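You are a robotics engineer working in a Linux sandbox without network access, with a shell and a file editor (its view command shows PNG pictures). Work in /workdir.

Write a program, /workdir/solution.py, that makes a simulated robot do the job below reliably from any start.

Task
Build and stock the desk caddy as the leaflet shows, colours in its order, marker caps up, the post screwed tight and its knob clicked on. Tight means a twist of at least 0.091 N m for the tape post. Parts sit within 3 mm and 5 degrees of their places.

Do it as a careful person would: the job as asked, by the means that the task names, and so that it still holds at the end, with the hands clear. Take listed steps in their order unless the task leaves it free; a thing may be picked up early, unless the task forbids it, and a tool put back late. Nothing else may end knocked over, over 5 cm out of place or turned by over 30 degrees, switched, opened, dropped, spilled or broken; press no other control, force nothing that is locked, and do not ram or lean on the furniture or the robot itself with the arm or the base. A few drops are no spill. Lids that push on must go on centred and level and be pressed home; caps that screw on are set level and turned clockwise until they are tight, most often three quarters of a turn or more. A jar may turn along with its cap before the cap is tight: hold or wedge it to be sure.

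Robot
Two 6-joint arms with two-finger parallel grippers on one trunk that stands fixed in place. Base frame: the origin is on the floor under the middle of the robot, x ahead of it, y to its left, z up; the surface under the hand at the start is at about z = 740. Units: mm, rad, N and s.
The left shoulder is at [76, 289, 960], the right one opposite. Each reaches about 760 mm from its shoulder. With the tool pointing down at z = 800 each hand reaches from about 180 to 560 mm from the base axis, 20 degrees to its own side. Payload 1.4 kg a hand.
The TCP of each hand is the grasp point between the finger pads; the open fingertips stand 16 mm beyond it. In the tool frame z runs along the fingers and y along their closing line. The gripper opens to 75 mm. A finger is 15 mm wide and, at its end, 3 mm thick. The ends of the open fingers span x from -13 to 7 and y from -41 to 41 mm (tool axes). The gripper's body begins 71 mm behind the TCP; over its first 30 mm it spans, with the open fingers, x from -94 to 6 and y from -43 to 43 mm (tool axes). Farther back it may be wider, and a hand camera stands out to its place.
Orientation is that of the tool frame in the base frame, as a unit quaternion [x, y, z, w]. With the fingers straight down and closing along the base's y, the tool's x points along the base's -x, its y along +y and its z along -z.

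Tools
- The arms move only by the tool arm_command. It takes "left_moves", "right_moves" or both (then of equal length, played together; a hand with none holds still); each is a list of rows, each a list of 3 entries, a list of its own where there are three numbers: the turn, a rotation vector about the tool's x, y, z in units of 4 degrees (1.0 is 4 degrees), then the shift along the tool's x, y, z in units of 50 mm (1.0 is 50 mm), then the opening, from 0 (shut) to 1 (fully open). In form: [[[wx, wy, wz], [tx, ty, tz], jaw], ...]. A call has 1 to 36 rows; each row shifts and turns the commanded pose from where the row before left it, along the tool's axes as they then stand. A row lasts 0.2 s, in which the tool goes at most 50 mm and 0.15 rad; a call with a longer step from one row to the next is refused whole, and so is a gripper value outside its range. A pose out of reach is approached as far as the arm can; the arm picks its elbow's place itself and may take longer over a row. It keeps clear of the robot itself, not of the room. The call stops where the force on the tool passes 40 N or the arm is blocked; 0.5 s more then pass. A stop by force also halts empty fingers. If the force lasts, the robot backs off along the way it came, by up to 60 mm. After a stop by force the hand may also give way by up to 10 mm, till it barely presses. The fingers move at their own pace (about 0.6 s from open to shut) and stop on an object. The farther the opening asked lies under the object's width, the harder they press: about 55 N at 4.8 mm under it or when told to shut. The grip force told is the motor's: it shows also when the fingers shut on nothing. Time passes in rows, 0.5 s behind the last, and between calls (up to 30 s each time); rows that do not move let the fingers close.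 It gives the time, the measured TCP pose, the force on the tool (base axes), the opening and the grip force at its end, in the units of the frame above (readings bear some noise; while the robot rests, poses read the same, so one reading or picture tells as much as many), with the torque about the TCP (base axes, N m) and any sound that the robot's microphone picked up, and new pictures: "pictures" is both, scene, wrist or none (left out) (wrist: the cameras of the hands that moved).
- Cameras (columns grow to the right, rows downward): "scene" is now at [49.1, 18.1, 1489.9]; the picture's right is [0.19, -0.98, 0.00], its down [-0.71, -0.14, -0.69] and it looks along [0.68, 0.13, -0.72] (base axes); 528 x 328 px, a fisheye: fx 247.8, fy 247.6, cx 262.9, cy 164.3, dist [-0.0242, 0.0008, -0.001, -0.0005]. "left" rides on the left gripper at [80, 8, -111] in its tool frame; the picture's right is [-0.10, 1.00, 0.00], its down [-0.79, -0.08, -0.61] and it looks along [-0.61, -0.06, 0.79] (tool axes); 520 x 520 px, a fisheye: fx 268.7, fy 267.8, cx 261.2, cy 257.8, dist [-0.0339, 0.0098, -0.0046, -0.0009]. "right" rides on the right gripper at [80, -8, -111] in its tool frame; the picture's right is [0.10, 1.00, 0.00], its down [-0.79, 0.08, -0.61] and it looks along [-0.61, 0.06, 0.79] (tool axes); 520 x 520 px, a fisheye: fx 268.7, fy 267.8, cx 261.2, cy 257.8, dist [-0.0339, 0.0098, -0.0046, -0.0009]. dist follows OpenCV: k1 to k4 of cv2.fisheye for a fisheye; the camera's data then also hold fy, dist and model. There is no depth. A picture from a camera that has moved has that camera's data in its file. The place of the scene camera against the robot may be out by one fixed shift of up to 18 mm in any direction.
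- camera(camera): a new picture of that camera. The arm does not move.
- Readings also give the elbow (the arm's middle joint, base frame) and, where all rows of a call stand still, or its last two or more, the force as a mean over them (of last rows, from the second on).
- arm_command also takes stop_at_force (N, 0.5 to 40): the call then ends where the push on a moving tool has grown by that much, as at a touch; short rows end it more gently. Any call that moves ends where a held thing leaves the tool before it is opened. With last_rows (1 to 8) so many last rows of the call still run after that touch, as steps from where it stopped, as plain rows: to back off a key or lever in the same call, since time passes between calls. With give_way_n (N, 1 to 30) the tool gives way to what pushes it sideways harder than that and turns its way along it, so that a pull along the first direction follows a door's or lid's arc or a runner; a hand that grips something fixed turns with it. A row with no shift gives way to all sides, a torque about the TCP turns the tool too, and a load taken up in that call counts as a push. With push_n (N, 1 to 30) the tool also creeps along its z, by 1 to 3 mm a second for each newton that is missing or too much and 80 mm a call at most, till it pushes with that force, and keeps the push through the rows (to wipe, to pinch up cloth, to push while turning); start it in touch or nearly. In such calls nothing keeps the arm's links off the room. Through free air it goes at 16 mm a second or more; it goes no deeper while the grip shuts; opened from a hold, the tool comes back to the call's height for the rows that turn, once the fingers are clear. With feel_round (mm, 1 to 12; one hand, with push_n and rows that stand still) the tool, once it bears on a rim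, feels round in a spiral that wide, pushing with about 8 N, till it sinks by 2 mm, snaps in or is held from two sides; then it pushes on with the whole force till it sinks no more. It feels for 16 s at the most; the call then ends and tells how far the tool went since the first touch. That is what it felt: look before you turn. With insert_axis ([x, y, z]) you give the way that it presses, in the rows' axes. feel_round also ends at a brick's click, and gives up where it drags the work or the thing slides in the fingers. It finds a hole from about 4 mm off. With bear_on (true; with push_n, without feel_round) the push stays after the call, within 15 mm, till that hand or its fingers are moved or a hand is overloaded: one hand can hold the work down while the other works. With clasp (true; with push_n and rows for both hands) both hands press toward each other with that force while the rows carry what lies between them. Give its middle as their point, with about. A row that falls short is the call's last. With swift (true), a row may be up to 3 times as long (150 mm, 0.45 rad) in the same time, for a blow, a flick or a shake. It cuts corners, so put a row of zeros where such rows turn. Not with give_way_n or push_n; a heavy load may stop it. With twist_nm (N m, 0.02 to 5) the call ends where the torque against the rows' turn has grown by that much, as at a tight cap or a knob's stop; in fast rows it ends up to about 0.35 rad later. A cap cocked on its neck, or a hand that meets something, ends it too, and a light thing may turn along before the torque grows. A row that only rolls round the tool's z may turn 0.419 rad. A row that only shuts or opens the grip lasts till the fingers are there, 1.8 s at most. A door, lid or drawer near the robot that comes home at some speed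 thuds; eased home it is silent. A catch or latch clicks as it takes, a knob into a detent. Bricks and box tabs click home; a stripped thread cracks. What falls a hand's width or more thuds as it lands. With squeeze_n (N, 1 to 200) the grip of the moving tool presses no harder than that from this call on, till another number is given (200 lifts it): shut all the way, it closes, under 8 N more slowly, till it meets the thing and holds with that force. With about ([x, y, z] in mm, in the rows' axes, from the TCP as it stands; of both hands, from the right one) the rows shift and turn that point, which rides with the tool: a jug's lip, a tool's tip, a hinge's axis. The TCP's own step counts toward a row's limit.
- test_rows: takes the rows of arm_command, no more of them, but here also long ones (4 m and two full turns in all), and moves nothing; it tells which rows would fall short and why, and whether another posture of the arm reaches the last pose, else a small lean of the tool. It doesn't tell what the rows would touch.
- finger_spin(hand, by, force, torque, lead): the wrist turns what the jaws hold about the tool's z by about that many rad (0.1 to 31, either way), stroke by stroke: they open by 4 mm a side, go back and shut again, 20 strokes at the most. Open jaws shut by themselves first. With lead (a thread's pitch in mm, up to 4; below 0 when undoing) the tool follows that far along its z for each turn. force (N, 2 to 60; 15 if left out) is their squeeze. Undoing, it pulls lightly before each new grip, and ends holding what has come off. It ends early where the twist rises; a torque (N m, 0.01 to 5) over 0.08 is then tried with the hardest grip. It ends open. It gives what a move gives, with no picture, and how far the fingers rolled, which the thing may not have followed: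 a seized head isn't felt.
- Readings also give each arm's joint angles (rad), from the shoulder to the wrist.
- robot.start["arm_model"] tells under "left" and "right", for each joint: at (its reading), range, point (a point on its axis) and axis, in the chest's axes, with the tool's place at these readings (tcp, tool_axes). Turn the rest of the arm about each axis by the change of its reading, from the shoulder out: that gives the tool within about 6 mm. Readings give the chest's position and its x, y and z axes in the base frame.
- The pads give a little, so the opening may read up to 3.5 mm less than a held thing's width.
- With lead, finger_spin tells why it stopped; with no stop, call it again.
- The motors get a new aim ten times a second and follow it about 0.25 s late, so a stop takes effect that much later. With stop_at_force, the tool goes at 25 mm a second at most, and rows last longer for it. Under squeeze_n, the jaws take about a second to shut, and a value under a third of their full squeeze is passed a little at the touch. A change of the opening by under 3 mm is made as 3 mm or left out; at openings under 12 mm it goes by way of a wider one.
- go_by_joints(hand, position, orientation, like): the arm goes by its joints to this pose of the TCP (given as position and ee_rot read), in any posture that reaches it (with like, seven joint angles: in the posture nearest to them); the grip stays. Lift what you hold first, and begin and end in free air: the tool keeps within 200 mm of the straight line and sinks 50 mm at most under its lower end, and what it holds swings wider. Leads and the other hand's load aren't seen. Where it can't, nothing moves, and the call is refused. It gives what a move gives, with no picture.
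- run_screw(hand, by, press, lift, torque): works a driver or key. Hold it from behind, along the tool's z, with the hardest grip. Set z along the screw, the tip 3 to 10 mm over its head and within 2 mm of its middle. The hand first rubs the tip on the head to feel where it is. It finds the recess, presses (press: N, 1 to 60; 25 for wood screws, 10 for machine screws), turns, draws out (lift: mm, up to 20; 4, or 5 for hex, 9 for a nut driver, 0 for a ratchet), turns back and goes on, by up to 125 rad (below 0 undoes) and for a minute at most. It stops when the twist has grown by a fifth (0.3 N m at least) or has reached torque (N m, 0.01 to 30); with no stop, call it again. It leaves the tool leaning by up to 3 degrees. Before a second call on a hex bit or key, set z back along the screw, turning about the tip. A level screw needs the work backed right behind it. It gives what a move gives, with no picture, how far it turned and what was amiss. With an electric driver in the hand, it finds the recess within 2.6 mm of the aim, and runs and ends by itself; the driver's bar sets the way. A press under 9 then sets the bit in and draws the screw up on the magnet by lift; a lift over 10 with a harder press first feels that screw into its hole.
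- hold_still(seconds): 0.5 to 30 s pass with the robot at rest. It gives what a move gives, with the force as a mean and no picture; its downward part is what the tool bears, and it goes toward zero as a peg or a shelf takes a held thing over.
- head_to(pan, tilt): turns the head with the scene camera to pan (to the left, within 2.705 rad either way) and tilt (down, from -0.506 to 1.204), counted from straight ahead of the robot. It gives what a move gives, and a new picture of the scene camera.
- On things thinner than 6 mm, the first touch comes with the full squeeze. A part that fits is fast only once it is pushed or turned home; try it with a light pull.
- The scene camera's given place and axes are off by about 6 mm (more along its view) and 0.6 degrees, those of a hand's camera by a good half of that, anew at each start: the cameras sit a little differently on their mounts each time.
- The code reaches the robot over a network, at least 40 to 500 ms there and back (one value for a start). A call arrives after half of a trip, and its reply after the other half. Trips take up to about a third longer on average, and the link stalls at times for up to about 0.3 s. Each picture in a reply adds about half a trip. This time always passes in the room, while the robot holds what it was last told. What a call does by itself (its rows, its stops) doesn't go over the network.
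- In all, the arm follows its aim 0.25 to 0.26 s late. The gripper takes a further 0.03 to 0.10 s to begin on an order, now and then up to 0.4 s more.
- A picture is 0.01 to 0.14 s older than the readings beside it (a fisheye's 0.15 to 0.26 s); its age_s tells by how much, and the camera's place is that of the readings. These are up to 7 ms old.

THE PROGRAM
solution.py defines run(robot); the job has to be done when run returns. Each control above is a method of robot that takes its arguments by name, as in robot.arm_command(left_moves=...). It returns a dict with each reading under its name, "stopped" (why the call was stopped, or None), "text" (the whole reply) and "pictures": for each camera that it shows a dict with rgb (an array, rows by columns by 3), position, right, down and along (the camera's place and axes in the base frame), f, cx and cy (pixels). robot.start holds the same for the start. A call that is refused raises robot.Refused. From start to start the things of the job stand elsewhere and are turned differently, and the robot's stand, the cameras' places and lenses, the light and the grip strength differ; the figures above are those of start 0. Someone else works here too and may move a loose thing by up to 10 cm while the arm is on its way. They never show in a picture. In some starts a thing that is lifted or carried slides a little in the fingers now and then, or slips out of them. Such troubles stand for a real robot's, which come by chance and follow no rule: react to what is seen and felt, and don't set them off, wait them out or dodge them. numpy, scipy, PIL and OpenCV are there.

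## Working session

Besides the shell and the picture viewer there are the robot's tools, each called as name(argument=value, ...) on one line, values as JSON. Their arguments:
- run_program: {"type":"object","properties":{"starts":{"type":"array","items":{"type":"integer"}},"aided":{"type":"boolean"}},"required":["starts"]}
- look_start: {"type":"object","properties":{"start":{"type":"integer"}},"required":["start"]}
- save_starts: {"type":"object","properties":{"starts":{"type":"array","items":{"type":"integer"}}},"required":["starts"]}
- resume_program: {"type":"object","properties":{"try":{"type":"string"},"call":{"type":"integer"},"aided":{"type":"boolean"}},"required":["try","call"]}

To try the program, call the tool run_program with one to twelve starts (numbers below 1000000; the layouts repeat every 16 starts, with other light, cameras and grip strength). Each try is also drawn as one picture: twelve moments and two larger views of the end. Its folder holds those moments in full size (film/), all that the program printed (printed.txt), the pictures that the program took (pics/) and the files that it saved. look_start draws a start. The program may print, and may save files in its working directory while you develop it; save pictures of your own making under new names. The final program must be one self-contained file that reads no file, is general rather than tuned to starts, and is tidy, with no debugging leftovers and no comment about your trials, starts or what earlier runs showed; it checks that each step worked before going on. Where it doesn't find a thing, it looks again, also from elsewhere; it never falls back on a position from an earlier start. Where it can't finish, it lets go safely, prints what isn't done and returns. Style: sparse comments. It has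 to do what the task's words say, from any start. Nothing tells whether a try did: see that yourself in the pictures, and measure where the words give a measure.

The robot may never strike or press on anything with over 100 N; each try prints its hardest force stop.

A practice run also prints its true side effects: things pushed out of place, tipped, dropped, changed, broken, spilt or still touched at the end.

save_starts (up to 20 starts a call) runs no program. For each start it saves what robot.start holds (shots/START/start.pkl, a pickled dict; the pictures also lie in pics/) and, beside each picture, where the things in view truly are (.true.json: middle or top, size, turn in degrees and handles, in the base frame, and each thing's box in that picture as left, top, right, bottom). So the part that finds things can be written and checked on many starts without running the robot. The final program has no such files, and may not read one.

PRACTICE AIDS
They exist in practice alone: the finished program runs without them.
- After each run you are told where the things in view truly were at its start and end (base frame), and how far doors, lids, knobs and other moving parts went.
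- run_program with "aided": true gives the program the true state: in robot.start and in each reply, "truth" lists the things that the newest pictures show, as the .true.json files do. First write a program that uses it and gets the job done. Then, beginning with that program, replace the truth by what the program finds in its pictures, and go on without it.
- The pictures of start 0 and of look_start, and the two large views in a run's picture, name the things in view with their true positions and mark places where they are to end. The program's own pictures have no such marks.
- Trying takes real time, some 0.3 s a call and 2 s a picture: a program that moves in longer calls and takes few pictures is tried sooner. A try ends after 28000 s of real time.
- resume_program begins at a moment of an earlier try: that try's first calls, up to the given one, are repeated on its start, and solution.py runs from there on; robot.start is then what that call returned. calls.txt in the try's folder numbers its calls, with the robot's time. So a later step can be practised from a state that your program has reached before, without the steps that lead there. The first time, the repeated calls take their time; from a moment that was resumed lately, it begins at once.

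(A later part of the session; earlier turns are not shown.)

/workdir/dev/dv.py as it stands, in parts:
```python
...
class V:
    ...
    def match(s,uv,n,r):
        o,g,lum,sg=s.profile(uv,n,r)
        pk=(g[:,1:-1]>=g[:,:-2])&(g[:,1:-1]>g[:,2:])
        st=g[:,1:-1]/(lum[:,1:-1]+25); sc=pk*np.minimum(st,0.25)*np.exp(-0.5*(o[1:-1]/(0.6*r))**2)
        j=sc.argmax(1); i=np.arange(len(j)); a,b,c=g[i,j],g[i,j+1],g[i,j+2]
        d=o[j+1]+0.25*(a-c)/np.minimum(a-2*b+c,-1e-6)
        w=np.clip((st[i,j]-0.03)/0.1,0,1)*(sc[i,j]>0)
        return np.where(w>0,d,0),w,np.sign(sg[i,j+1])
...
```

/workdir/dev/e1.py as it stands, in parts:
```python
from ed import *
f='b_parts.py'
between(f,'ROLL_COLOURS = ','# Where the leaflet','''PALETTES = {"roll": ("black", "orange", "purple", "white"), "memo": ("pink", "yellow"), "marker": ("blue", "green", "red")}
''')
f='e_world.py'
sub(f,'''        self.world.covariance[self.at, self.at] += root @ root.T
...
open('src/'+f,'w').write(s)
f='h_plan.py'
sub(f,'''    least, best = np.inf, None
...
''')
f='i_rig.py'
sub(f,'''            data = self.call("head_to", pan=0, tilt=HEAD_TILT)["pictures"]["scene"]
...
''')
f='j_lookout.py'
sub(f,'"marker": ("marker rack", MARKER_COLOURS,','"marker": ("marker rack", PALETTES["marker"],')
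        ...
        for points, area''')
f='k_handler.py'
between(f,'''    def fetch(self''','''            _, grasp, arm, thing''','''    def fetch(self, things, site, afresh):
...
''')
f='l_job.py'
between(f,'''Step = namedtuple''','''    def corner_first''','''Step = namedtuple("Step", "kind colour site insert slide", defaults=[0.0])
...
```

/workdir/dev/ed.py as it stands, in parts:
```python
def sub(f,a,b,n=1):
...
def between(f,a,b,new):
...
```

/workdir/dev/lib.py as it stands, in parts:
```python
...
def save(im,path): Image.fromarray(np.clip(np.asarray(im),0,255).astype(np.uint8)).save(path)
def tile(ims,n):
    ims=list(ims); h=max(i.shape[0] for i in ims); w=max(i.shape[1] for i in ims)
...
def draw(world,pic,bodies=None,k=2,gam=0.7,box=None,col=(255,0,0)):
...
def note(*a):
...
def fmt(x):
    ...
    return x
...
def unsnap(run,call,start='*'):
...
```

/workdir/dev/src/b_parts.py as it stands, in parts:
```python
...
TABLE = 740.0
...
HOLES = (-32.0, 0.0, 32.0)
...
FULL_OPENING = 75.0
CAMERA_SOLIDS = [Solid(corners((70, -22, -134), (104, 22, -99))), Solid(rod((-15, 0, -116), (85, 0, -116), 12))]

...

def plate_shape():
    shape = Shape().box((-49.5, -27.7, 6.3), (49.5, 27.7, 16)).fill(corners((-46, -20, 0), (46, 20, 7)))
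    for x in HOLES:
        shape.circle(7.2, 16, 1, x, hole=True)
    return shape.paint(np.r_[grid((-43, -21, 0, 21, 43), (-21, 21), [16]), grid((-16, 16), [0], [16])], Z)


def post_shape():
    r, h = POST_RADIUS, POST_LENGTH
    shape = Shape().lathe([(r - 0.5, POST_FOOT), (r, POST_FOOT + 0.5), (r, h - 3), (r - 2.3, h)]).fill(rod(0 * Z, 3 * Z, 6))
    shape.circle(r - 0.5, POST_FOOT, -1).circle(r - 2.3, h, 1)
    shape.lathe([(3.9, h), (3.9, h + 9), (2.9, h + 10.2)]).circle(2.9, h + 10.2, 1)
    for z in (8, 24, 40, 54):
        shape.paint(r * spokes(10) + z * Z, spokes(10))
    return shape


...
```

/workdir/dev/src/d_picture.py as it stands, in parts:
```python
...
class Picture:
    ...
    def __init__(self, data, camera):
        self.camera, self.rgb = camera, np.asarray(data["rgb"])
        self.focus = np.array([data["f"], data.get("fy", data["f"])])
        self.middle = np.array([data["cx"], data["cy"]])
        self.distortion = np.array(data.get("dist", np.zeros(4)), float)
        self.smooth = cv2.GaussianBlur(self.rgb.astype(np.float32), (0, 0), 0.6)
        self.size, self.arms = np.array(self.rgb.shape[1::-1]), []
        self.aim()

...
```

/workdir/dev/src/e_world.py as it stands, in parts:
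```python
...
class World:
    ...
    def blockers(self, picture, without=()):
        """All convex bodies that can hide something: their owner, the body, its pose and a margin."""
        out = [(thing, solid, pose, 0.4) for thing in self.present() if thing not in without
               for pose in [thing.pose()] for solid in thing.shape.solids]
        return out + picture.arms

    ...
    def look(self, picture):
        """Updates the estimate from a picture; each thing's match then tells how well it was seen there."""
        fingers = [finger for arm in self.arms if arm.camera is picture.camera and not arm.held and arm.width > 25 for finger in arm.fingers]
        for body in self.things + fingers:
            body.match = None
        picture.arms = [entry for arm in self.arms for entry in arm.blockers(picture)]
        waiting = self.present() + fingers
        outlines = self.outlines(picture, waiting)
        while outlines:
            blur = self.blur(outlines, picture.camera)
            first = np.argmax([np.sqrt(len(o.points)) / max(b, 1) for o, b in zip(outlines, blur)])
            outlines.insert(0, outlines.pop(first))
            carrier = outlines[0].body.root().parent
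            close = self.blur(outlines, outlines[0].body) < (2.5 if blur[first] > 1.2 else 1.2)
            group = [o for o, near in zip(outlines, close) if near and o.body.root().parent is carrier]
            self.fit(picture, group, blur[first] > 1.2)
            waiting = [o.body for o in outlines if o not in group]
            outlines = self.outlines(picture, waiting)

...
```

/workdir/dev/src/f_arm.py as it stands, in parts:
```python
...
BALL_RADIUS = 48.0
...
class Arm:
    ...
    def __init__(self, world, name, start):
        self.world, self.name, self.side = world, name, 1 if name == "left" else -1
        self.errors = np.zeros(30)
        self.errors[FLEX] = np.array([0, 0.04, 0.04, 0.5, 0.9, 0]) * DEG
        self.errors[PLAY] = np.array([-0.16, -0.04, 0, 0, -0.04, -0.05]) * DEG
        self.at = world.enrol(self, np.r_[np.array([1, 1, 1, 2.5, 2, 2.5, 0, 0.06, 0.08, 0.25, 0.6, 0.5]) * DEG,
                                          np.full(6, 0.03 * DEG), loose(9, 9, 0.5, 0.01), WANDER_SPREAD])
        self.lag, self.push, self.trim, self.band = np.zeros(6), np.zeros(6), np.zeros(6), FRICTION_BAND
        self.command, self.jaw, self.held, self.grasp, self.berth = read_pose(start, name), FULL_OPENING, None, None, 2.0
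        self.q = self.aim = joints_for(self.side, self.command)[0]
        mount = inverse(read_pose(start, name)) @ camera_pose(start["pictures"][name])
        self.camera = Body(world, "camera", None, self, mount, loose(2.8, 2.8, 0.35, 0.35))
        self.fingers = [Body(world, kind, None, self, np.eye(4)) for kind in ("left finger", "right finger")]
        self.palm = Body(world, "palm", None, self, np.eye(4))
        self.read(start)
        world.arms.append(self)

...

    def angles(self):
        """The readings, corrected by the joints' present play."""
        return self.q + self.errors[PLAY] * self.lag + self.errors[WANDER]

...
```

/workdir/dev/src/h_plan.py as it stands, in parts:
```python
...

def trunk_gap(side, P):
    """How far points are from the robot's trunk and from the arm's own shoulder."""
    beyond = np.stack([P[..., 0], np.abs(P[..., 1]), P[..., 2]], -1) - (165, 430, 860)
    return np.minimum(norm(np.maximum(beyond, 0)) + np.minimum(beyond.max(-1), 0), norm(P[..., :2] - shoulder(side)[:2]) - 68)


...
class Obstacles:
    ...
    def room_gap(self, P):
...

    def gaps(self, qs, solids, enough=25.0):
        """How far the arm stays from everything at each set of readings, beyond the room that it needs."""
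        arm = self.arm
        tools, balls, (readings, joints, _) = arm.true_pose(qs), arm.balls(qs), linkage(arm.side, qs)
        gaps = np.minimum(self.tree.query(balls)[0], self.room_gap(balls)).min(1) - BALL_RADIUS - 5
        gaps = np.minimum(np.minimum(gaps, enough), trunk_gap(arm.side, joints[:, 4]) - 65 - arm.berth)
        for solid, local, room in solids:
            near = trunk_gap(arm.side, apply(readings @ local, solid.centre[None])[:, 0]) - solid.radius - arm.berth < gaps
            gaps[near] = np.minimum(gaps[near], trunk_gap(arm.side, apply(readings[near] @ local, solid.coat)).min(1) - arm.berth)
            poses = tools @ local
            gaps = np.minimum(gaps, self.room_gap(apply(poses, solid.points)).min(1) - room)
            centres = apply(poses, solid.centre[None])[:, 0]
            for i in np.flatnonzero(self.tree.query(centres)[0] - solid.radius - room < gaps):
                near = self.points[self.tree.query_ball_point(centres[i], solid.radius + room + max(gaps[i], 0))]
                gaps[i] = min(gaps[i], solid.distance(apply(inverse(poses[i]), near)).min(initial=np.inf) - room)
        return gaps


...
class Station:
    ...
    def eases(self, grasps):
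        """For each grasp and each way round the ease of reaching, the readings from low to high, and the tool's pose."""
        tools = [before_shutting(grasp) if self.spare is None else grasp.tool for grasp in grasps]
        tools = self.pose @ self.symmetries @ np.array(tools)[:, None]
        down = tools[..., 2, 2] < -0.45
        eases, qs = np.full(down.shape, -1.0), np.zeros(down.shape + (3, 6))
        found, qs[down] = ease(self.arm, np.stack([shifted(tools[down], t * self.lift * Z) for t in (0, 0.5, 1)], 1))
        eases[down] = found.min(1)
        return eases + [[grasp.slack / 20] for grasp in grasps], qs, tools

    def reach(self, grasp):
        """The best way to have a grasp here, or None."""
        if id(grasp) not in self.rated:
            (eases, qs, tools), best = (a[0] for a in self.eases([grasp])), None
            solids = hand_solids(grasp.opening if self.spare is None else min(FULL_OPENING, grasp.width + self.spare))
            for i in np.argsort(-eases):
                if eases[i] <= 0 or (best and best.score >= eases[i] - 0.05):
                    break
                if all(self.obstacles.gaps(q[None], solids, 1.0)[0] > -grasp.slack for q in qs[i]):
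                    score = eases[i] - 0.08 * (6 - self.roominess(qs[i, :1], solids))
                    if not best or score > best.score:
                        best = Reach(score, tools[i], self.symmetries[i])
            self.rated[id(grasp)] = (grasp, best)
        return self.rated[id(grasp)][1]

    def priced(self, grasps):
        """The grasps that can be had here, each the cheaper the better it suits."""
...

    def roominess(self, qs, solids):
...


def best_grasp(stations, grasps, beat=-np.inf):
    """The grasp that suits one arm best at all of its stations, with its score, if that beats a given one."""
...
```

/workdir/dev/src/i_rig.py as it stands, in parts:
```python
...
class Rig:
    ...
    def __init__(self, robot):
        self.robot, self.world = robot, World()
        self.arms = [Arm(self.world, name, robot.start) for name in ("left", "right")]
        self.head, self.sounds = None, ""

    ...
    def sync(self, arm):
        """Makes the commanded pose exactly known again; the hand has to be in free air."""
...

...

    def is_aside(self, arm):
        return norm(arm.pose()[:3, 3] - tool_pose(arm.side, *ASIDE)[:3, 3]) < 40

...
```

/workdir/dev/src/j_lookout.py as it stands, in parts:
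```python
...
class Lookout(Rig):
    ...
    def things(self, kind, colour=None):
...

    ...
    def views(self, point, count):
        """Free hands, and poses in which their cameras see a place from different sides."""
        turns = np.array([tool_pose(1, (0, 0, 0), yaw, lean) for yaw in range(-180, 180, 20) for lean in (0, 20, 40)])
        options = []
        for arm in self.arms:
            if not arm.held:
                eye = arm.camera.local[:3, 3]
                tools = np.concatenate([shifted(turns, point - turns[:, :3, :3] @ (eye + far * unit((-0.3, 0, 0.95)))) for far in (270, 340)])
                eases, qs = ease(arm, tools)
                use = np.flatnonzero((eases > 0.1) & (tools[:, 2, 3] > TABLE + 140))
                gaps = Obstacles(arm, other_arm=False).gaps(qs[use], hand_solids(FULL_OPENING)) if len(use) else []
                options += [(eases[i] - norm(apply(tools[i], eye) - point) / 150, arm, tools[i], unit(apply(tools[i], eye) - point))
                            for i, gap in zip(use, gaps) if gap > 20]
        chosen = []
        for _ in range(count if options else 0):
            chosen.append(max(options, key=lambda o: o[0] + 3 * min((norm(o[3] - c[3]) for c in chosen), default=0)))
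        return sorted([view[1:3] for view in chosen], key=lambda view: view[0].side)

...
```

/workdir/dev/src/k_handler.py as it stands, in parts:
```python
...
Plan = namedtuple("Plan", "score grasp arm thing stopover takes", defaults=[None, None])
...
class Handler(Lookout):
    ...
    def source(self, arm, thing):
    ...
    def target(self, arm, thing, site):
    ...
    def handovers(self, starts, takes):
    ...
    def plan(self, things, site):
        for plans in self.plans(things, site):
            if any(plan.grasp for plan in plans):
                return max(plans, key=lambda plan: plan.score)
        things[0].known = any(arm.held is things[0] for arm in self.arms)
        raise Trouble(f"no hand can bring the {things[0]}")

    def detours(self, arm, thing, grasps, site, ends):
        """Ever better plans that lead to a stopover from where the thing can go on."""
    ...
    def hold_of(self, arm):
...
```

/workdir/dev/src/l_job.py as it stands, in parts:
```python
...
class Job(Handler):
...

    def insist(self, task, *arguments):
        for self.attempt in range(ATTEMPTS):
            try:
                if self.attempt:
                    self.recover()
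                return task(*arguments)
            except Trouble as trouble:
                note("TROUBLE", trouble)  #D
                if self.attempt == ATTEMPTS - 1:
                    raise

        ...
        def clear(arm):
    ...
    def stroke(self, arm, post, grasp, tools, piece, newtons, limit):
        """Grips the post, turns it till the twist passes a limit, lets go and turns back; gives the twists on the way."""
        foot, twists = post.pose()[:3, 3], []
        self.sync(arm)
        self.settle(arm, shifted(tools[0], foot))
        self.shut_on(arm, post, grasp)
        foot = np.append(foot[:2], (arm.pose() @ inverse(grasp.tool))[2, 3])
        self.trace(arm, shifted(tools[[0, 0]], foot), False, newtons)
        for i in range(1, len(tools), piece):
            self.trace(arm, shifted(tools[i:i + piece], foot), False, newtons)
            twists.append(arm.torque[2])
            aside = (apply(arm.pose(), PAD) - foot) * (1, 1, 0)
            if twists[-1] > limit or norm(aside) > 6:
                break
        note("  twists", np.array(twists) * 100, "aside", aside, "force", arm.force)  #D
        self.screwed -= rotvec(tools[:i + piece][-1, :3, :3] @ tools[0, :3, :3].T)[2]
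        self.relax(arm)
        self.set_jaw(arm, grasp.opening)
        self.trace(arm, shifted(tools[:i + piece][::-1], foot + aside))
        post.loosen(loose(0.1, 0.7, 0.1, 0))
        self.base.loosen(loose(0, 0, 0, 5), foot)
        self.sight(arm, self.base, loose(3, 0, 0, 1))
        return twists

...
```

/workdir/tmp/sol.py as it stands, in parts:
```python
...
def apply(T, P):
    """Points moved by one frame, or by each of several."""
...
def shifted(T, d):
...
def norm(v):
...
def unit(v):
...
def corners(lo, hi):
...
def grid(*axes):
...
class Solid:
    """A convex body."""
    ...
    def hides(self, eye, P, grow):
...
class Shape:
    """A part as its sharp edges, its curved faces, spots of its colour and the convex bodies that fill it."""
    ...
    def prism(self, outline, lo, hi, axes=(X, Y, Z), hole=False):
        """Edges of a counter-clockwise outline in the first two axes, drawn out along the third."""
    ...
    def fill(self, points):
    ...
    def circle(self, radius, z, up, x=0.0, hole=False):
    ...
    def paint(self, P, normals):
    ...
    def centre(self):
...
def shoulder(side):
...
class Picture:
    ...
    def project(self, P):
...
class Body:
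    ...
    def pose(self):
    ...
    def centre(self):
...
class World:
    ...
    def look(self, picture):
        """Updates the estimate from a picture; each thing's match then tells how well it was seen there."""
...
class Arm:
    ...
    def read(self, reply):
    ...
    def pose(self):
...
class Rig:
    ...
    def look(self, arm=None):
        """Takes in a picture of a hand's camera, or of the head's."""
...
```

```bash
cd /workdir/dev; cat src/g_search.py; cat ed.py; cat dry.py; cat dry16.sh
```

```text
# ---------------------------------------------------------------- finding things

WORK_AREA, FARTHEST, CONVINCING = ((130, -640), (800, 640)), 730.0, 0.15
UPRIGHT_BONUS = {"roll": 0.9, "memo": 0.9}
ON_TABLE, ASLANT = loose(8, 0.15, 0.1, 5), loose(5, 2, 2, 3)


class Search:
    """Finds things and tells them apart in a set of pictures of an unchanged room."""

    def __init__(self, world, pictures):
        self.world, self.pictures, self.rng = world, pictures, world.rng
        for picture in pictures:
            outlines = world.outlines(picture, world.present())
            if outlines:
                root = adjoint(frame(picture.eye)) * loose(4, 4, 0.5, 0.5)
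                picture.aim(inverse(motion(climb([(picture, outlines)], root @ root.T, self.rng)[0])) @ picture.pose)

    @staticmethod
    def unclaimed(picture, blockers, height):
        """The pixels that are not covered by known things that reach over a height."""
        mask = np.zeros(picture.rgb.shape[:2], np.uint8)
        for _, solid, pose, _ in blockers:
            P = apply(pose, solid.points)
            if P[:, 2].max() > height and ((P - picture.eye) @ picture.pose[:3, 2]).min() > 0:
                cv2.fillConvexPoly(mask, cv2.convexHull(picture.project(P).round().astype(np.int32)), 1)
        return cv2.dilate(mask, np.ones((3, 3))) == 0

    def guesses(self, thing, picture, rest, turns, area):
        """The most promising poses of a resting thing with all that it carries, by its colours and upper edges."""
        floor = apply(rest, thing.shape.points)[:, 2].min()
        free = self.unclaimed(picture, self.world.blockers(picture, thing.family()), floor + 3)
        parts = [(body, rest @ inverse(thing.pose()) @ body.pose()) for body in thing.family()]
        spots = [(body.colour, apply(T, s[:, 0]), s[:, 1] @ T[:3, :3].T) for body, T in parts
                 for s in [self.rng.permutation(body.shape.spots)[:24 // len(parts) + 3]]]
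        edges = self.rng.permutation(np.concatenate([apply(T, body.shape.upper_edges(T[2, :3])) for body, T in parts]))[:48]
        hue = picture.chances(tuple(c for body, _ in parts for c in np.atleast_1d(body.colour).tolist())) * free
        places = grid(*(np.arange(a, b, thing.shape.step) for a, b in zip(*area)), [0])
        places = places[np.minimum(*(norm(places - shoulder(side) * (1, 1, 0)) for side in (1, -1))) < FARTHEST]
        uv = picture.project(places + apply(rest, thing.shape.centre)[2] * Z)
        places = places[picture.covers(uv) & (cv2.dilate(cv2.blur(hue, (5, 5)), np.ones((21, 21)))[picture.index(uv)] > 0.15)]
        scores = np.zeros((len(turns), len(places)))
        for score, R in zip(scores, spin(2, turns)):
            seen, total = 0, 0
            for colour, points, normals in spots:
                P = places[:, None] + points @ R.T
                facing = ((picture.eye - P) * (normals @ R.T)).sum(-1) > 0.25 * norm(picture.eye - P)
                uv = picture.project(P)
                use = facing & picture.covers(uv) & free[picture.index(uv)]
                score += (picture.likeness(colour, uv) * use).sum(1)
                seen, total = seen + use.sum(1), total + facing.sum(1)
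            score /= 0.7 * seen + 0.3 * total + 1
            score[score < 0.1] = 0
            uv, on = (picture.project(places[score > 0, None] + edges[:, i] @ R.T) for i in (0, 1))
            use = picture.covers(uv) & free[picture.index(uv)]
            ridge = (picture.ridge_at(uv, (on - uv)[..., ::-1] * (-1, 1)) * use).sum(1) / (0.6 * use.sum(1) + 0.4 * len(edges))
            score[score > 0] = (score[score > 0] + 0.3) * (ridge + 0.04)
        enough = max(0.05, 0.3 * scores.max(initial=0))
        for _ in range(8):
            if scores.max(initial=0) > enough:
                i, j = np.unravel_index(scores.argmax(), scores.shape)
                scores[np.ix_(np.abs(wrap(turns - turns[i])) < 0.4, norm(places - places[j]) < 20)] = 0
                yield flat(*places[j], turns[i]) @ rest

    def merit(self, thing, pose, pictures, spreads):
        """How well a thing explains pictures near a pose, the share of it that shows, and the best pose there."""
        family, before, value, share = thing.family(), (thing.parent, thing.local), 0.0, 0.0
        thing.parent, thing.local = None, pose
        for spread in spreads:
            views = [(picture, outlines) for picture in pictures for outlines in [self.world.outlines(picture, family)] if outlines]
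            if views:
                root = adjoint(frame(thing.centre())) * spread
                move, edges, colour = climb(views, root @ root.T, self.rng)
                centre = thing.centre() + move[:3] + np.cross(move[3:], thing.centre())
                thing.local = turned(shifted(thing.local, centre - thing.centre()), move[3:], centre)
                value, share = edges * (0.4 + 0.6 * colour), min(1.0, max(o.share for o in views[0][1]) / 0.8)
        pose, (thing.parent, thing.local) = thing.local, before
        return value, share, pose

    def support(self, thing, pose):
        """How well all pictures bear out a pose."""
        values, shares, _ = zip(*(self.merit(thing, pose, [picture], [loose(1.5, 0.5, 0, 1.5)]) for picture in self.pictures))
        values = np.multiply(values, [self.standing_out(thing, pose, picture) for picture in self.pictures])
        nearness = [min(1, 400 / norm(picture.eye - pose[:3, 3])) for picture in self.pictures]
        return np.average(values, weights=np.multiply(shares, nearness) ** 2 + 1e-9) * np.sqrt(max(shares))

    @staticmethod
    def standing_out(thing, pose, picture):
        """Less than 1 where a thing's own colour goes on all round it."""
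        uv = picture.project(apply(pose, thing.shape.points))
        ways = spokes(24)[:, :2]
        around = uv[np.argmax(ways @ uv.T, 1)] + 7 * ways
        return 1 - 0.8 * picture.likeness(thing.colour, around).mean() ** 2

    def overlaps(self, thing, pose, kind=None):
        P = apply(pose, thing.shape.centre + 0.7 * (thing.shape.skin - thing.shape.centre))
        return any(solid.distance(apply(inverse(other.pose()), P)).min() < -1 for other in self.world.present()
                   if other not in thing.family() and kind in (None, other.kind) for solid in other.shape.solids)

    def candidates(self, thing, rests, area, count):
        """The likeliest poses of a resting thing within an area, which is given by two corners."""
        found, poses = [], []
        for picture, (rest, turns) in product(self.pictures, rests):
            for guess in self.guesses(thing, picture, rest, turns, area):
                spread = loose(thing.shape.step, 0, 0, 7 * (len(turns) > 1))
                value, share, pose = self.merit(thing, guess, [picture], [spread, 0.4 * spread])
                found.append((value * np.sqrt(share), pose))
        for value, pose in sorted(found, key=lambda f: -f[0]):
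            same = any(norm(apply(T, thing.shape.points) - apply(pose, thing.shape.points)).max() < 6 for T in poses)
            if value > 0.6 * CONVINCING and len(poses) < count and not same and not self.overlaps(thing, pose):
                poses.append(pose)
        return poses

    def assign(self, things, rated):
        """Gives things the best of some rated poses, each with its spread."""
        self.last = []  #D
        for value, pose, spread in sorted(rated, key=lambda r: -r[0]):
            missing = [body for body in things if not body.known]
            if missing and not self.overlaps(missing[0], pose, missing[0].kind): self.last.append(value)  #D
            if missing and value > CONVINCING and not self.overlaps(missing[0], pose, missing[0].kind):
                missing[0].put(None, pose, spread)

    def find(self, things):
        """Looks for things of one kind that rest on the table in their usual way."""
        for thing in things:
            thing.known = thing is things[0]
        poses = self.candidates(things[0], USUAL_RESTS[things[0].kind], WORK_AREA, 4 + 3 * len(things))
        rated = [(self.support(things[0], pose), pose, ON_TABLE) for pose in poses]
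        things[0].known = False
        self.assign(things, rated)

    def unexplained(self, picture):
        """A picture without the edges of the known things."""
        mask, picture = np.ones(picture.rgb.shape[:2], np.uint8), copy(picture)
        for o in self.world.outlines(picture, self.world.present()):
            for uv, way in zip(o.uv, o.normals[:, ::-1] * (2, -2)):
                cv2.line(mask, (uv - way).round().astype(int), (uv + way).round().astype(int), 0, 3)
        picture.ridges = np.minimum(picture.ridges, np.float32(0.1) + mask)
        return picture

    def ledges(self, thing, area):
        """The heights of what a thing may have come to lie on, each with its part of an area."""
        tops = {}
        for other in self.world.present():
            P = apply(other.pose(), other.shape.skin)
            P = P[np.all((P[:, :2] > area[0]) & (P[:, :2] < area[1]), 1)]
            if other is not thing and other.kind != "leaflet" and len(P):
                top = np.percentile(P[:, 2], 97) - TABLE
                tops.setdefault(round(top / 14), []).extend([(*P[:, :2].min(0) - 20, top), (*P[:, :2].max(0) + 20, top)])
        return [(np.mean(P, 0)[2], (np.min(P, 0)[:2], np.max(P, 0)[:2])) for P in tops.values()]

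    def find_fallen(self, thing, area, poses, near_poses):
        """Looks for a thing that has one of some poses, is near one of some others, or rests in any way within an area."""
        self.pictures = [self.unexplained(picture) for picture in self.pictures]
        thing.known, rests = True, USUAL_RESTS.get(thing.kind, []) + OTHER_RESTS.get(thing.kind, [])
        rated = [(self.support(thing, pose), pose, ASLANT) for pose in poses]
        on_table = [self.merit(thing, pose, self.pictures, [loose(3, 0, 0, 2)])[2] for pose in self.candidates(thing, rests, area, 5)]
        rated += [(self.support(thing, pose), pose, ON_TABLE) for pose in on_table]
        if thing.kind in GRASPS:
            raised = [pose for height, part in self.ledges(thing, area)
                      for pose in self.candidates(thing, [(shifted(rest, height * Z), turns) for rest, turns in rests], part, 3)]
            for pose in on_table + raised + near_poses:
                pose = self.merit(thing, pose, self.pictures, np.outer((1, 0.7, 0.4, 0.15), loose(6, 6, 7, 4)))[2]
                if apply(pose, thing.shape.points)[:, 2].min() > TABLE - 4:
                    rated.append((0.85 * self.support(thing, pose), pose, ASLANT))
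        thing.known = False
        self.assign([thing], rated)
        if thing.known and not any(thing.local is pose for pose in poses):
            flips = [thing.local @ turned(np.eye(4), np.pi * axis, thing.shape.centre) for axis in (0 * X, X, Y, Z)]
            thing.local = max(flips, key=lambda pose: self.support(thing, pose) * (1 + UPRIGHT_BONUS.get(thing.kind, 0.01) * pose[2, 2]))

    def slots_shown(self, wall, pose):
        """How plainly the pictures show the two inner slots of a long wall in a pose."""
        before, total = (wall.parent, wall.local), 0.0
        for picture in self.pictures:
            wall.parent, wall.local = None, self.merit(wall, pose, [picture], [loose(1.5, 0.5, 0, 1.5)])[2]
            for o in self.world.outlines(picture, [wall]):
                inner = (np.abs(o.points[:, 0] - np.mean(SLOTS[1:3])) < 20) & (np.abs(o.directions[:, 0]) < 0.5)
                on, ahead, behind = (picture.project(apply(wall.local, o.points + x * X)) for x in (0, -12, 12))
                ridges = picture.ridge_at(np.array([on, ahead, behind]), o.normals[None])
                across = (unit(behind - ahead) * o.normals).sum(1) ** 2
                total += (np.dot((1, -0.5, -0.5), ridges) * across * o.length)[inner].sum()
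        wall.parent, wall.local = before
        return total

    def face_right(self, wall):
        """Turns a long wall end for end if its slots show there; False if the pictures leave doubt."""
        kept, other = (self.slots_shown(wall, wall.pose() @ turn) for turn in SPINS[[0, 12]])
        note("slots", kept, other)  #D
        if other > kept:
            wall.local = wall.local @ SPINS[12]
        return abs(other - kept) > 5

    def name_colours(self, things, colours):
        """Shares out colours among things of one kind."""
        votes = np.full((len(things), len(colours)), 0.5)
        for picture in self.pictures:
            for o in self.world.outlines(picture, things):
                votes[things.index(o.body)] += [picture.likeness(colour, o.spot_uv).sum() for colour in colours]
        self.last = votes  #D
        odds = np.log(votes / votes.sum(1, keepdims=True))
        for thing, i in zip(things, max(permutations(range(len(colours)), len(things)), key=lambda p: odds[range(len(p)), p].sum())):
            thing.colour = colours[i]

    def read_order(self, leaflet, panels, colours):
        """The order in which the leaflet shows some colours, and how clear that is."""
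        looks = np.array([(*COLOURS[colour][1], 0.4 * np.mean(COLOURS[colour][2])) for colour in colours])
        orders = np.array(list(permutations(range(len(colours)))))
        shifts, votes = grid(range(-4, 5), range(-4, 5), [0]), np.zeros(len(orders))
        for picture, places in product(self.pictures, panels):
            P = apply(leaflet.pose() @ LEAFLET_PLANE, np.c_[places, np.zeros(len(places))] + shifts[:, None])
            rim = P[[0, -1]].reshape(-1, 3)
            sharp = norm(np.diff(picture.project(P[0]), axis=0)).min() > 5
            if sharp and self.world.visible(picture, rim, np.zeros(len(rim)), self.world.blockers(picture, [leaflet])).all():
                r, g, b = np.moveaxis(np.log(picture.colour_at(picture.project(P)) + 8), -1, 0)
                found = np.stack([r - g, b - g, 0.4 * g], -1)
                scores = np.einsum("spk,opk->so", found - found.mean(1, keepdims=True), (looks - looks.mean(0))[orders])
                on_ink = np.argsort(np.minimum(r, np.minimum(g, b)).mean(1) - norm(found[..., :2] - found[..., :2].mean(1, keepdims=True)).mean(1))[:12]
                votes += scores[on_ink].mean(0)
        second, first = np.argsort(votes)[-2:]
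        return [colours[i] for i in orders[first]], votes[first] - votes[second]
def sub(f,a,b,n=1):
    f='/workdir/dev/src/'+f; s=open(f).read(); assert a in s,(f,a); open(f,'w').write(s.replace(a,b,n))
def between(f,a,b,new):
    f='/workdir/dev/src/'+f; s=open(f).read(); i=s.index(a); j=len(s) if b is None else s.index(b,i+1); open(f,'w').write(s[:i]+new+s[j:])
from lib import *
import lib,traceback
lib.record=lambda *a:None
class Mock:
    class Refused(Exception): pass
    def __init__(s,start):
        s.start=start; s.T={n:read_pose(start,n) for n in('left','right')}; s.w={'left':75.,'right':75.}; s.grip=10; s.rows=0; s.calls=0; s.hits=[]
    def reply(s):
        r={'stopped':None,'heard':'snap'}; s.calls+=1
        for n in s.T:
            r[n+'_position']=s.T[n][:3,3]; r[n+'_ee_rot']=Rotation.from_matrix(s.T[n][:3,:3]).as_quat(); r[n+'_gripper_width']=s.w[n]
            r[n+'_force']=r[n+'_wrist_torque']=(0,0,0.6); r[n+'_grip_force']=0
        return r
    def go_by_joints(s,hand,position,orientation):
        s.T[hand]=frame(position,Rotation.from_quat(orientation).as_matrix()); return s.reply()
    def arm_command(s,**k):
        for n in s.T:
            for w,t,j in k.get(n+'_moves',[]):
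                s.T[n]=s.T[n]@frame(np.array(t)*50,rot(np.array(w)*4*DEG,1.0)); s.w[n]=j*75 if j else s.grip; s.rows+=1
        return s.reply()
class Dry(Job):
    def look(s,arm=None): pass
    def sight(s,*a,**k): pass
    def check_seat(s,*a): pass
    def watch_load(s,*a): pass
    def shut_on(s,arm,thing,grasp): s.robot.grip=grasp.width-1; super().shut_on(arm,thing,grasp)
    def follow(s,arm,qs,free=True,newtons=0):
        e=ease(arm,arm.true_pose(np.array(qs)))[0].min()
        if e<-0.16: note('UNREACH',e,traceback.extract_stack()[-3].name); s.warn.append('U%.2f'%e)
        return super().follow(arm,qs,free,0)
def load(n,jitter=None):
    start=survey_log(16+n)[-1][2]; job=Dry(Mock(start)); job.warn=[]; w=job.world
    for a in job.arms:
        a.band=np.zeros(6); a.learn=lambda:None; a.errors[PLAY]=0
    L=pickle.load(open(f'../tmp/lay{n}.pkl','rb')); todo=list(w.things)
    for k,c,kn,p,l in L:
        t=next(t for t in todo if t.kind==k); todo.remove(t); t.colour=c if k in('roll','memo','marker') else t.colour; t.local=l; t.known=kn
    job.mind_wall(); job.screwed=5.0; return job
ORDER=dict(roll=("purple","orange","black","white"),memo=("yellow","pink"),marker=("red","blue","green"))
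lib.checkpoint=lambda *a:None
def run(n,verbose=False,shake=None):
    job=load(n); out=[]; t0=time.time(); LOG['f']=sys.stdout if verbose else None
    if shake: shake(job)
    plan=job.plan
    def logged(*a,**k):
        p=plan(*a,**k); out.append('%s%s%.1f/%d%s'%(p.thing.kind[:2],p.arm.name[0].upper(),p.score,np.degrees(np.arccos(-p.grasp.tool[2,2])),'*'*bool(p.stopover)+'H'*bool(p.takes))); return p
    job.plan=logged
    for arm in job.arms: job.step_aside(arm)
    job.steps=job.list_steps(ORDER)
    for i,step in enumerate(job.steps):
        try:
            job.take_step(i)
        except Trouble as e:
            out.append('!!%s!!'%str(e).replace('no hand can bring the','NO').replace("can't be had the right way",'LOOP')); t=next(t for t in job.things(step.kind,step.colour) if t not in job.placed.values())
            for a in job.arms:
                a.held=None; a.command=job.robot.T[a.name]=tool_pose(a.side,*ASIDE); a.read(job.robot.reply())
            t.put(job.base,step.site.local,np.zeros(6)); job.placed[i]=t
    try: job.check_caddy(); job.stand_clear()
    except Trouble as e: out.append('!!end %s'%e)
    print(n,'%.0fs'%(time.time()-t0),*[o for i,o in enumerate(out) if ('a' in sys.argv or o[0] in '!a' or '*' in o or float(o[3:].split('/')[0])<1.05) and '-3' not in o],*job.warn,flush=True)
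if __name__=='__main__':
    os.chdir('/workdir/dev')
    for n in sys.argv[1:]:
        if n.isdigit(): run(int(n),'v' in sys.argv)
export OMP_NUM_THREADS=1; cd /workdir/dev; (timeout 570 python dry.py $1 0 1 2 3 4 5 6 15 > ../tmp/o1 2>&1 &  timeout 570 python dry.py $1 7 8 9 10 11 12 13 14 > ../tmp/o2 2>&1; wait); cat ../tmp/o1 ../tmp/o2 | cut -c1-400
```

```bash
cd /workdir/dev; export OMP_NUM_THREADS=1; cat > _e.py <<'E'
from ed import *
sub('b_parts.py','''CAMERA_SOLIDS =''','''DECK_CORNER, MAST = (165, 430, 860), (-50, 0)
DECK = Solid(corners((-100, -DECK_CORNER[1], TABLE), DECK_CORNER))
CAMERA_SOLIDS =''')
between('b_parts.py','def plate_shape','def post_shape','''def plate_shape():
    half = [(21.5, 0), (21.5, 6.3), (27.7, 6.3), (27.7, 16)]
    shape = Shape().prism(half + [(-y, z) for y, z in half[::-1]], -49.5, 49.5, (Y, Z, X))
    shape.fill(corners((-49.5, -27.7, 6.3), (49.5, 27.7, 16))).fill(corners((-49.5, -21.5, 0), (49.5, 21.5, 7)))
    for x in HOLES:
        shape.circle(7.2, 16, 1, x, hole=True).circle(7.2, 0, -1, x, hole=True)
    shape.paint(grid((-43, -16, 16, 43), (-14, 14), [0]), -Z)
    return shape.paint(np.r_[grid((-43, -21, 0, 21, 43), (-21, 21), [16]), grid((-16, 16), [0], [16])], Z)


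''')
sub('d_picture.py','self.size, self.arms =','self.size, self.robot =')
sub('e_world.py','return out + picture.arms','return out + picture.robot')
sub('e_world.py','picture.arms = [entry for arm in self.arms for entry in arm.blockers(picture)]','picture.robot = [entry for arm in self.arms for entry in arm.blockers(picture)] + [(self, DECK, np.eye(4), 2.0)]')
sub('h_plan.py','''def trunk_gap(side, P):
    """How far points are from the robot's trunk and from the arm's own shoulder."""
    beyond = np.stack([P[..., 0], np.abs(P[..., 1]), P[..., 2]], -1) - (165, 430, 860)
    return np.minimum(norm(np.maximum(beyond, 0)) + np.minimum(beyond.max(-1), 0), norm(P[..., :2] - shoulder(side)[:2]) - 68)
''','''def mast_gap(P):
    return norm(P[..., :2] - MAST) - 70


def trunk_gap(side, P):
    """How far points are from the robot's deck and mast and from the arm's own shoulder."""
    beyond = np.stack([P[..., 0], np.abs(P[..., 1]), P[..., 2]], -1) - DECK_CORNER
    return np.min([norm(np.maximum(beyond, 0)) + np.minimum(beyond.max(-1), 0), mast_gap(P), norm(P[..., :2] - shoulder(side)[:2]) - 68], 0)


def in_view(arm, tool, point):
    return not DECK.hides(apply(tool, arm.camera.local[:3, 3]), point[None], 5.0)[0]
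''')
sub('h_plan.py','gaps = np.minimum(self.tree.query(balls)[0], self.room_gap(balls)).min(1) - BALL_RADIUS - 5','gaps = np.min([self.tree.query(balls)[0], self.room_gap(balls), mast_gap(balls)], (0, 2)) - BALL_RADIUS - 5')
sub('h_plan.py','''        eases[down] = found.min(1)
''','''        eases[down] = found.min(1) - 2 * (self.arm.mishaps_at(shifted(tools[down], self.lift * Z)) >= 2)
''')
sub('h_plan.py','''                    score = eases[i] - 0.08 * (6 - self.roominess(qs[i, :1], solids))
''','''                    hidden = not in_view(self.arm, tools[i], apply(self.pose, self.thing.shape.centre))
                    score = eases[i] - 0.08 * (6 - self.roominess(qs[i, :1], solids)) - 0.6 * hidden
''')
sub('f_arm.py','''        self.q = self.aim =''','''        self.mishaps = []
        self.q = self.aim =''')
sub('f_arm.py','''    def angles(self):''','''    def mishaps_at(self, tools):
        """How often things have gone wrong lately with the tool about at each of some poses."""
        return sum((norm(tools[:, :3, 3] - T[:3, 3]) < 30) & ((tools[:, :3, :3] * T[:3, :3]).sum((1, 2)) > 2.9) for T in self.mishaps)

    def angles(self):''')
sub('i_rig.py','''        self.head, self.sounds = None, ""''','''        self.head, self.sounds, self.errand = None, "", None''')
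sub('i_rig.py','''        self.sync(arm)
        goal =''','''        self.errand = arm, tool
        self.sync(arm)
        goal =''')
sub('j_lookout.py','''use = np.flatnonzero((eases > 0.1) & (tools[:, 2, 3] > TABLE + 140))''','''use = np.flatnonzero((eases > 0.1) & (tools[:, 2, 3] > TABLE + 140) & (arm.mishaps_at(tools) == 0))''')
sub('j_lookout.py','''options += [(eases[i] - norm(apply(tools[i], eye) - point) / 150, arm, tools[i], unit(apply(tools[i], eye) - point))
                            for i, gap in zip(use, gaps) if gap > 20]''','''options += [(eases[i] - norm(sight) / 150 - 3 * (not in_view(arm, tools[i], point)), arm, tools[i], unit(sight))
                            for i, gap in zip(use, gaps) if gap > 20 for sight in [apply(tools[i], eye) - point]]''')
sub('k_handler.py','''        things[0].known = any(arm.held is things[0] for arm in self.arms)
''','''        things[0].known = any(arm.held is things[0] for arm in self.arms)
        self.forget_mishaps()
''')
sub('i_rig.py','''    def is_aside(self, arm):''','''    def note_mishap(self):
        if self.errand:
            self.errand[0].mishaps.append(self.errand[1])
        self.errand = None

    def forget_mishaps(self):
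        self.errand = None
        for arm in self.arms:
            arm.mishaps.clear()

    def is_aside(self, arm):''')
sub('l_job.py','''    def insist(self, task, *arguments):
''','''    def insist(self, task, *arguments):
        self.forget_mishaps()
''')
sub('l_job.py','''                note("TROUBLE", trouble)  #D
''','''                note("TROUBLE", trouble)  #D
                self.note_mishap()
''')
E
python _e.py; grep -n "\.arms\b" src/g_search.py src/d_picture.py *.py | head; grep -n -B1 -A3 "plan plate" ../runs/040_start75/log.txt | cut -c1-160; grep -n "held\|approach" ../runs/040_start75/log.txt | sed -n 19,24p | cut -c1-160
```

```text
_e.py:16:sub('d_picture.py','self.size, self.arms =','self.size, self.robot =')
_e.py:17:sub('e_world.py','return out + picture.arms','return out + picture.robot')
_e.py:18:sub('e_world.py','picture.arms = [entry for arm in self.arms for entry in arm.blockers(picture)]','picture.robot = [entry for arm in self.arms for entry in arm.blockers(picture)] + [(self, DECK, np.eye(4), 2.0)]')
_e.py:60:sub('k_handler.py','''        things[0].known = any(arm.held is things[0] for arm in self.arms)
_e.py:61:''','''        things[0].known = any(arm.held is things[0] for arm in self.arms)
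_e.py:71:        for arm in self.arms:
_t.py:11:arm=w.arms[1]
b1.py:15:            held=o.body.parent in w.arms
d1.py:4:    for a in job.arms: job.step_aside(a)
d1.py:10:    for a in job.arms:
143-[206] === checkpoint 6
144:[207] plan plate left 0.08 lean 45.00 (-4.9 0.0 20.9) None 
145-[210]   sight plate <e0.93 c0.52 s1.00 n213>
146-[212]   sight plate <e0.90 c0.24 s1.00 n213>
147-[213]    settle (-1.9 -0.3 -1.5)
129:[189]   approach <e0.78 c0.50 s0.64 n83> (3.5 -4.3 17.8 -1.5 0.1 -0.6) grip (-0.6 0.0 -0.2 -0.1 1.1 0.2)
131:[191]   approach <e0.78 c0.50 s0.66 n91> (1.0 -3.2 -3.2 -1.2 0.0 -0.3) grip (-0.7 0.0 -0.0 -0.2 1.8 0.3)
152:[218]   held <e0.94 c0.50 s0.88 n187> width 54.60 (-0.8 -0.0 0.3 -0.1 -0.3 0.4)
156:[225]   approach <e0.75 c0.50 s0.88 n188> (0.9 -2.3 11.1 -0.3 0.0 -0.1) grip (-0.9 -0.1 0.4 -0.3 -0.2 0.3)
158:[227]   approach <e0.77 c0.50 s0.87 n186> (1.7 -0.2 5.1 0.3 -0.3 -0.1) grip (-1.0 -0.1 0.5 -0.3 -0.3 0.4)
174:[249]   held <e0.68 c0.51 s0.81 n95> width 25.60 (0.6 0.1 1.5 -0.1 0.3 0.2)
```

```bash
cd /workdir/dev; export OMP_NUM_THREADS=1; cat > _t.py <<'E'
from lib import *
ims=[]
for run,st,c in ((40,75,218),(40,75,227),(40,75,212)):
    w,p=unsnap(run,c,st); w.look(p); t=[t for t in w.things if t.kind=='plate'][0]; print(fmt(t.match))
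    uv=p.project(t.centre()); ims.append(draw(w,p,[t],k=3,box=(uv[0]-90,uv[1]-90,uv[0]+90,uv[1]+90)))
save(tile(ims,3),'../tmp/a.png')
E
python _t.py; bash dry16.sh
```

```text
<e0.94 c0.50 s0.77 n191>
<e0.84 c0.50 s0.76 n189>
<e0.89 c0.24 s0.87 n216>
0 23s poR1.4/100* roR0.9/10
1 17s poR1.9/119*
2 22s poR2.4/80*
3 13s loR0.4/50 plL0.3/29 meL0.1/29 meL0.8/29 maR0.8/50
4 28s poR2.6/80* roR0.5/45
5 13s
6 14s roR1.0/45 meL1.2/40*
15 17s
7 27s loL0.7/50 crL2.6/10* plL0.4/19* poR1.2/119* meL1.9/0* meL1.0/50
8 40s poR1.5/100*
9 13s maR1.0/50
10 31s loL1.0/19 loL0.9/29 poR2.2/90* meR0.9/10
11 14s loR1.0/50 plL1.0/19
12 15s
13 22s poR3.0/50*
14 16s
```

View /workdir/tmp/a.png

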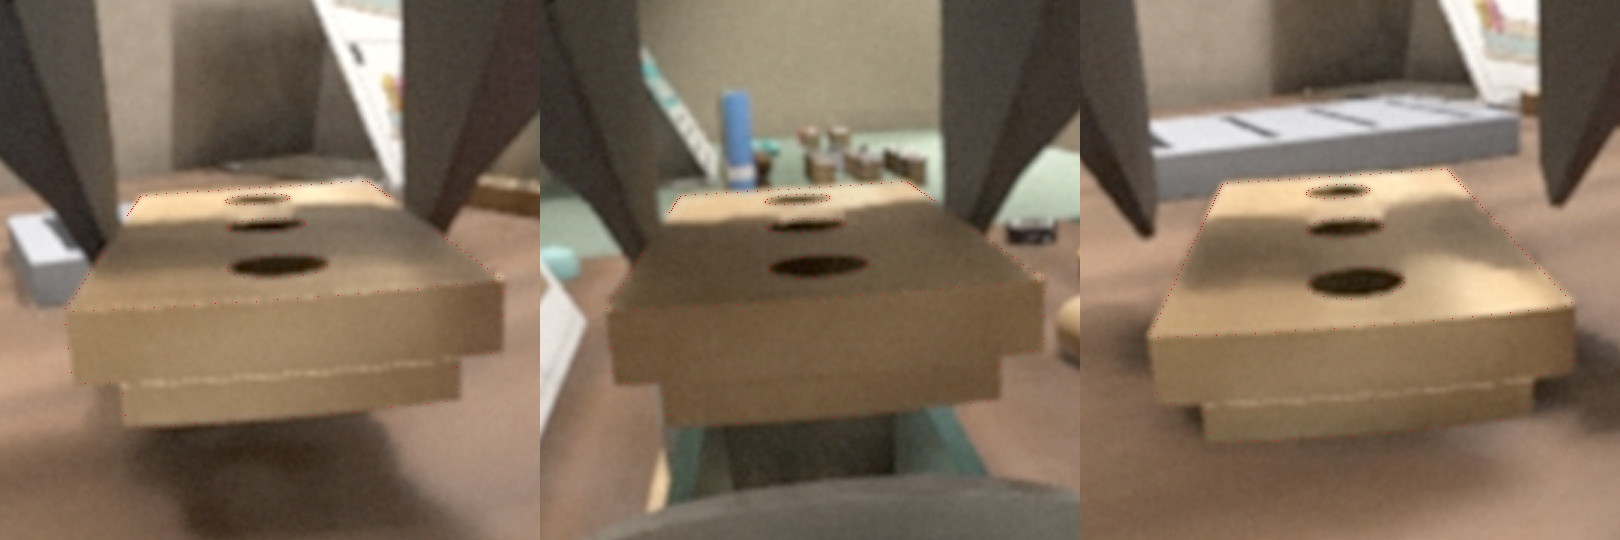

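```bash
cd /workdir/dev; export OMP_NUM_THREADS=1; cat > _e.py <<'E'
from ed import *
between('k_handler.py','        yield [Plan(*best_grasp([source, targets','        yield self.handovers(starts, ends)','''        direct = [Plan(*best_grasp([source, targets[source.arm]], GRASPS[kind]), source.arm, source.thing) for source in sources]
        yield [plan for plan in direct if plan.score > 0.6]
        ends = {arm: target.priced(GRASPS[kind]) for arm, target in targets.items()}
        least = 0.6 + max((plan.score for plan in direct), default=-np.inf)
        for grasps in (GRASPS[kind], GRASPS[kind] + AWKWARD[kind]):
            starts = [(arm, arm.held, [self.hold_of(arm)]) for arm in loaded] + [(s.arm, s.thing, s.priced(grasps)) for s in sources]
            yield [plan for start in starts for plan in self.detours(*start, site, ends, least)]
            yield direct
''')
between('k_handler.py','    def detours(','    def hold_of','''    def detours(self, arm, thing, grasps, site, ends, least):
        """Ever better plans that lead to a stopover from where the thing can go on with some least score."""
        best, hope = -np.inf, max((1 - grasp.cost for takes in ends.values() for grasp in takes), default=-np.inf)
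        stopovers = self.stopovers(thing) if grasps and hope > least else []
        ways = [norm(s.pose()[:2, 3] - [thing.pose()[:2, 3], site.pose()[:2, 3]]).sum() / 600 for s in stopovers]
        for way, stopover in sorted(zip(ways, stopovers), key=lambda pair: pair[0]):
            score, grasp = best_grasp([self.target(arm, thing, stopover)], grasps, best + way - hope)
            onward = self.onward(thing, stopover, ends, max(least, best + way - score)) if grasp else -np.inf
            if onward > least and score + onward - way > best:
                best = score + onward - way
                yield Plan(best, grasp, arm, thing, stopover)

''')
E
python _e.py; bash dry16.sh; grep -h -A16 "plan .* marker" ../runs/040_start67/log.txt | tail -19 | cut -c1-170
```

```text
0 25s poR1.4/100* roR0.9/10
1 18s poR1.9/119*
2 22s poR2.4/80*
3 17s loR0.4/50 plL2.1/0* plR0.9/45 meL1.3/19* meL0.8/29 meL0.8/29 maR0.8/50
4 28s poR2.6/80* roR1.2/45*
5 13s
6 13s roR1.0/45 meL1.2/40*
15 16s
7 28s loL0.7/50 crL2.6/10* plL0.4/19* poR1.2/119* meL1.9/0* meL1.0/50
8 39s poR1.5/100*
9 11s maR1.0/50
10 30s loL1.0/19 loL0.9/29 poR2.2/90* meR0.9/10
11 13s loR1.0/50 plL1.0/19
12 14s
13 22s poR3.0/50*
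14 16s
[724]   sight blue marker <e0.94 c0.75 s0.53 n89>
--
[725] plan green marker right 1.40 lean 40.00 (-4.5 0.0 113.4) None 
[728]   sight green marker <e0.91 c0.89 s0.75 n126>
[730]   sight green marker <e0.91 c0.84 s0.75 n126>
[731]    settle (-0.5 0.2 -0.7)
[731]   at grasp (0.5 0.6 0.6 -0.2 0.0 0.1)
[732]   width 12.80 grip 16.50
[734]   held <e0.77 c0.68 s0.81 n136> width 12.60 (-1.9 -0.1 -2.6 -0.1 -0.7 0.1)
[737]   sight base <e0.76 c0.43 s0.30 n219>
[737]   approach <e0.82 c0.69 s0.82 n137> (0.2 -2.9 11.9 -0.2 -0.5 0.4) grip (-2.2 0.1 -2.2 -0.0 -0.6 0.0)
[739]   sight base <e0.75 c0.51 s0.30 n223>
[739]   approach <e0.74 c0.70 s0.80 n134> (0.9 -1.5 -3.1 -0.1 -0.4 0.2) grip (-2.2 0.1 -2.1 -0.0 -0.5 -0.0)
[740]   ready (-1.3 0.1 0.5 0.1 0.0 0.2)
[741]   entry 60.50 (-1.3 -0.1 49.3) (-7.8 -5.7 -1.1)
[744]   down (-0.6 -0.2 0.7 -0.0 0.1 -0.0) force (-2.9 -2.3 2.2)
[745]   seen (1.4 -0.8 1.5 -0.8 -0.7 -0.1) force (-2.6 -2.4 2.7)
[749]   sight green marker <e0.86 c0.78 s0.53 n89>
[749]   released (0.6 -0.5 1.0 -0.4 0.1 -0.0)
```

```bash
cd /workdir/dev; export OMP_NUM_THREADS=1; cat > mk.py <<'E'
import re,glob,sys,numpy as np
kind=sys.argv[1]; runs=[int(a) for a in sys.argv[2:]]
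rows=[]
for r in runs:
  for d in sorted(glob.glob(f'/workdir/runs/{r:03d}_start*')):
    try: L=open(d+'/log.txt').read().split('\n')
    except: continue
    cur=None
    for l in L:
        m=re.match(r'\[(\d+)\] plan (.*?) (left|right) (\S+) lean (\S+) \((.*?)\) (.*)',l)
        if m:
            cur=None
            if kind in m[2]: cur=dict(run=d.split('/')[-1],call=m[1],lean=float(m[5])*(1 if float(m[6].split()[0])>0.01 else -1),z=m[6].split()[2],stop='None' not in m[7],n=0,tr=[],seen=''); rows.append(cur)
        elif 'checkpoint' in l: cur=None
        elif cur is not None:
            if ' entry ' in l: cur['n']+=1
            if 'TROUBLE' in l: cur['tr'].append(l.split('TROUBLE')[1][-22:])
            if ' seen ' in l: cur['seen']=re.search(r'\((.*?)\)',l)[1]
rows=[r for r in rows if not r['stop']]
for lo,hi in((-60,-35),(-35,-15),(-15,15),(15,35),(35,60)):
    R=[r for r in rows if lo<r['lean']<=hi]
    if R: print(lo,hi,len(R),'entries',np.bincount([r['n'] for r in R]),'troubles',sum(bool(r['tr']) for r in R))
for r in rows:
    if r['tr'] or r['n']>int(__import__('os').environ.get('N',3)): print(*r.values())
E
python mk.py marker 28 29 30 31 32 33 34 35 36 37 38 40
```

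```text
-60 -35 43 entries [ 0 39  2  1  0  0  0  0  0  1] troubles 2
-35 -15 40 entries [ 1 34  2  2  0  0  1] troubles 1
-15 15 5 entries [0 4 1] troubles 0
15 35 1 entries [0 0 0 1] troubles 1
032_start6 688 -45.0 112.9 False 9 ['ker does not sit right', ' red marker is held up', ' red marker is held up', ' red marker is held up', 'ker does not sit right', ' red marker is held up', ' red marker is held up', ' red marker is held up'] -1.9 4.5 -1.3 0.1 0.3 -0.0
034_start3 806 -40.0 113.4 False 2 ['ker does not sit right'] -2.4 2.2 1.3 0.1 0.2 -0.0
035_start10 855 20.0 114.6 False 3 ['ker does not sit right', 'blue marker is held up', 'blue marker is held up'] 0.5 -1.6 6.3 -0.1 -0.0 0.4
038_start56 719 -20.0 114.6 False 6 [] -0.8 -0.4 2.7 -0.5 -0.2 0.1
038_start63 737 -30.0 114.1 False 0 ['er (419.6 -41.8 978.4)', 'lipped out of the hand'] 
```

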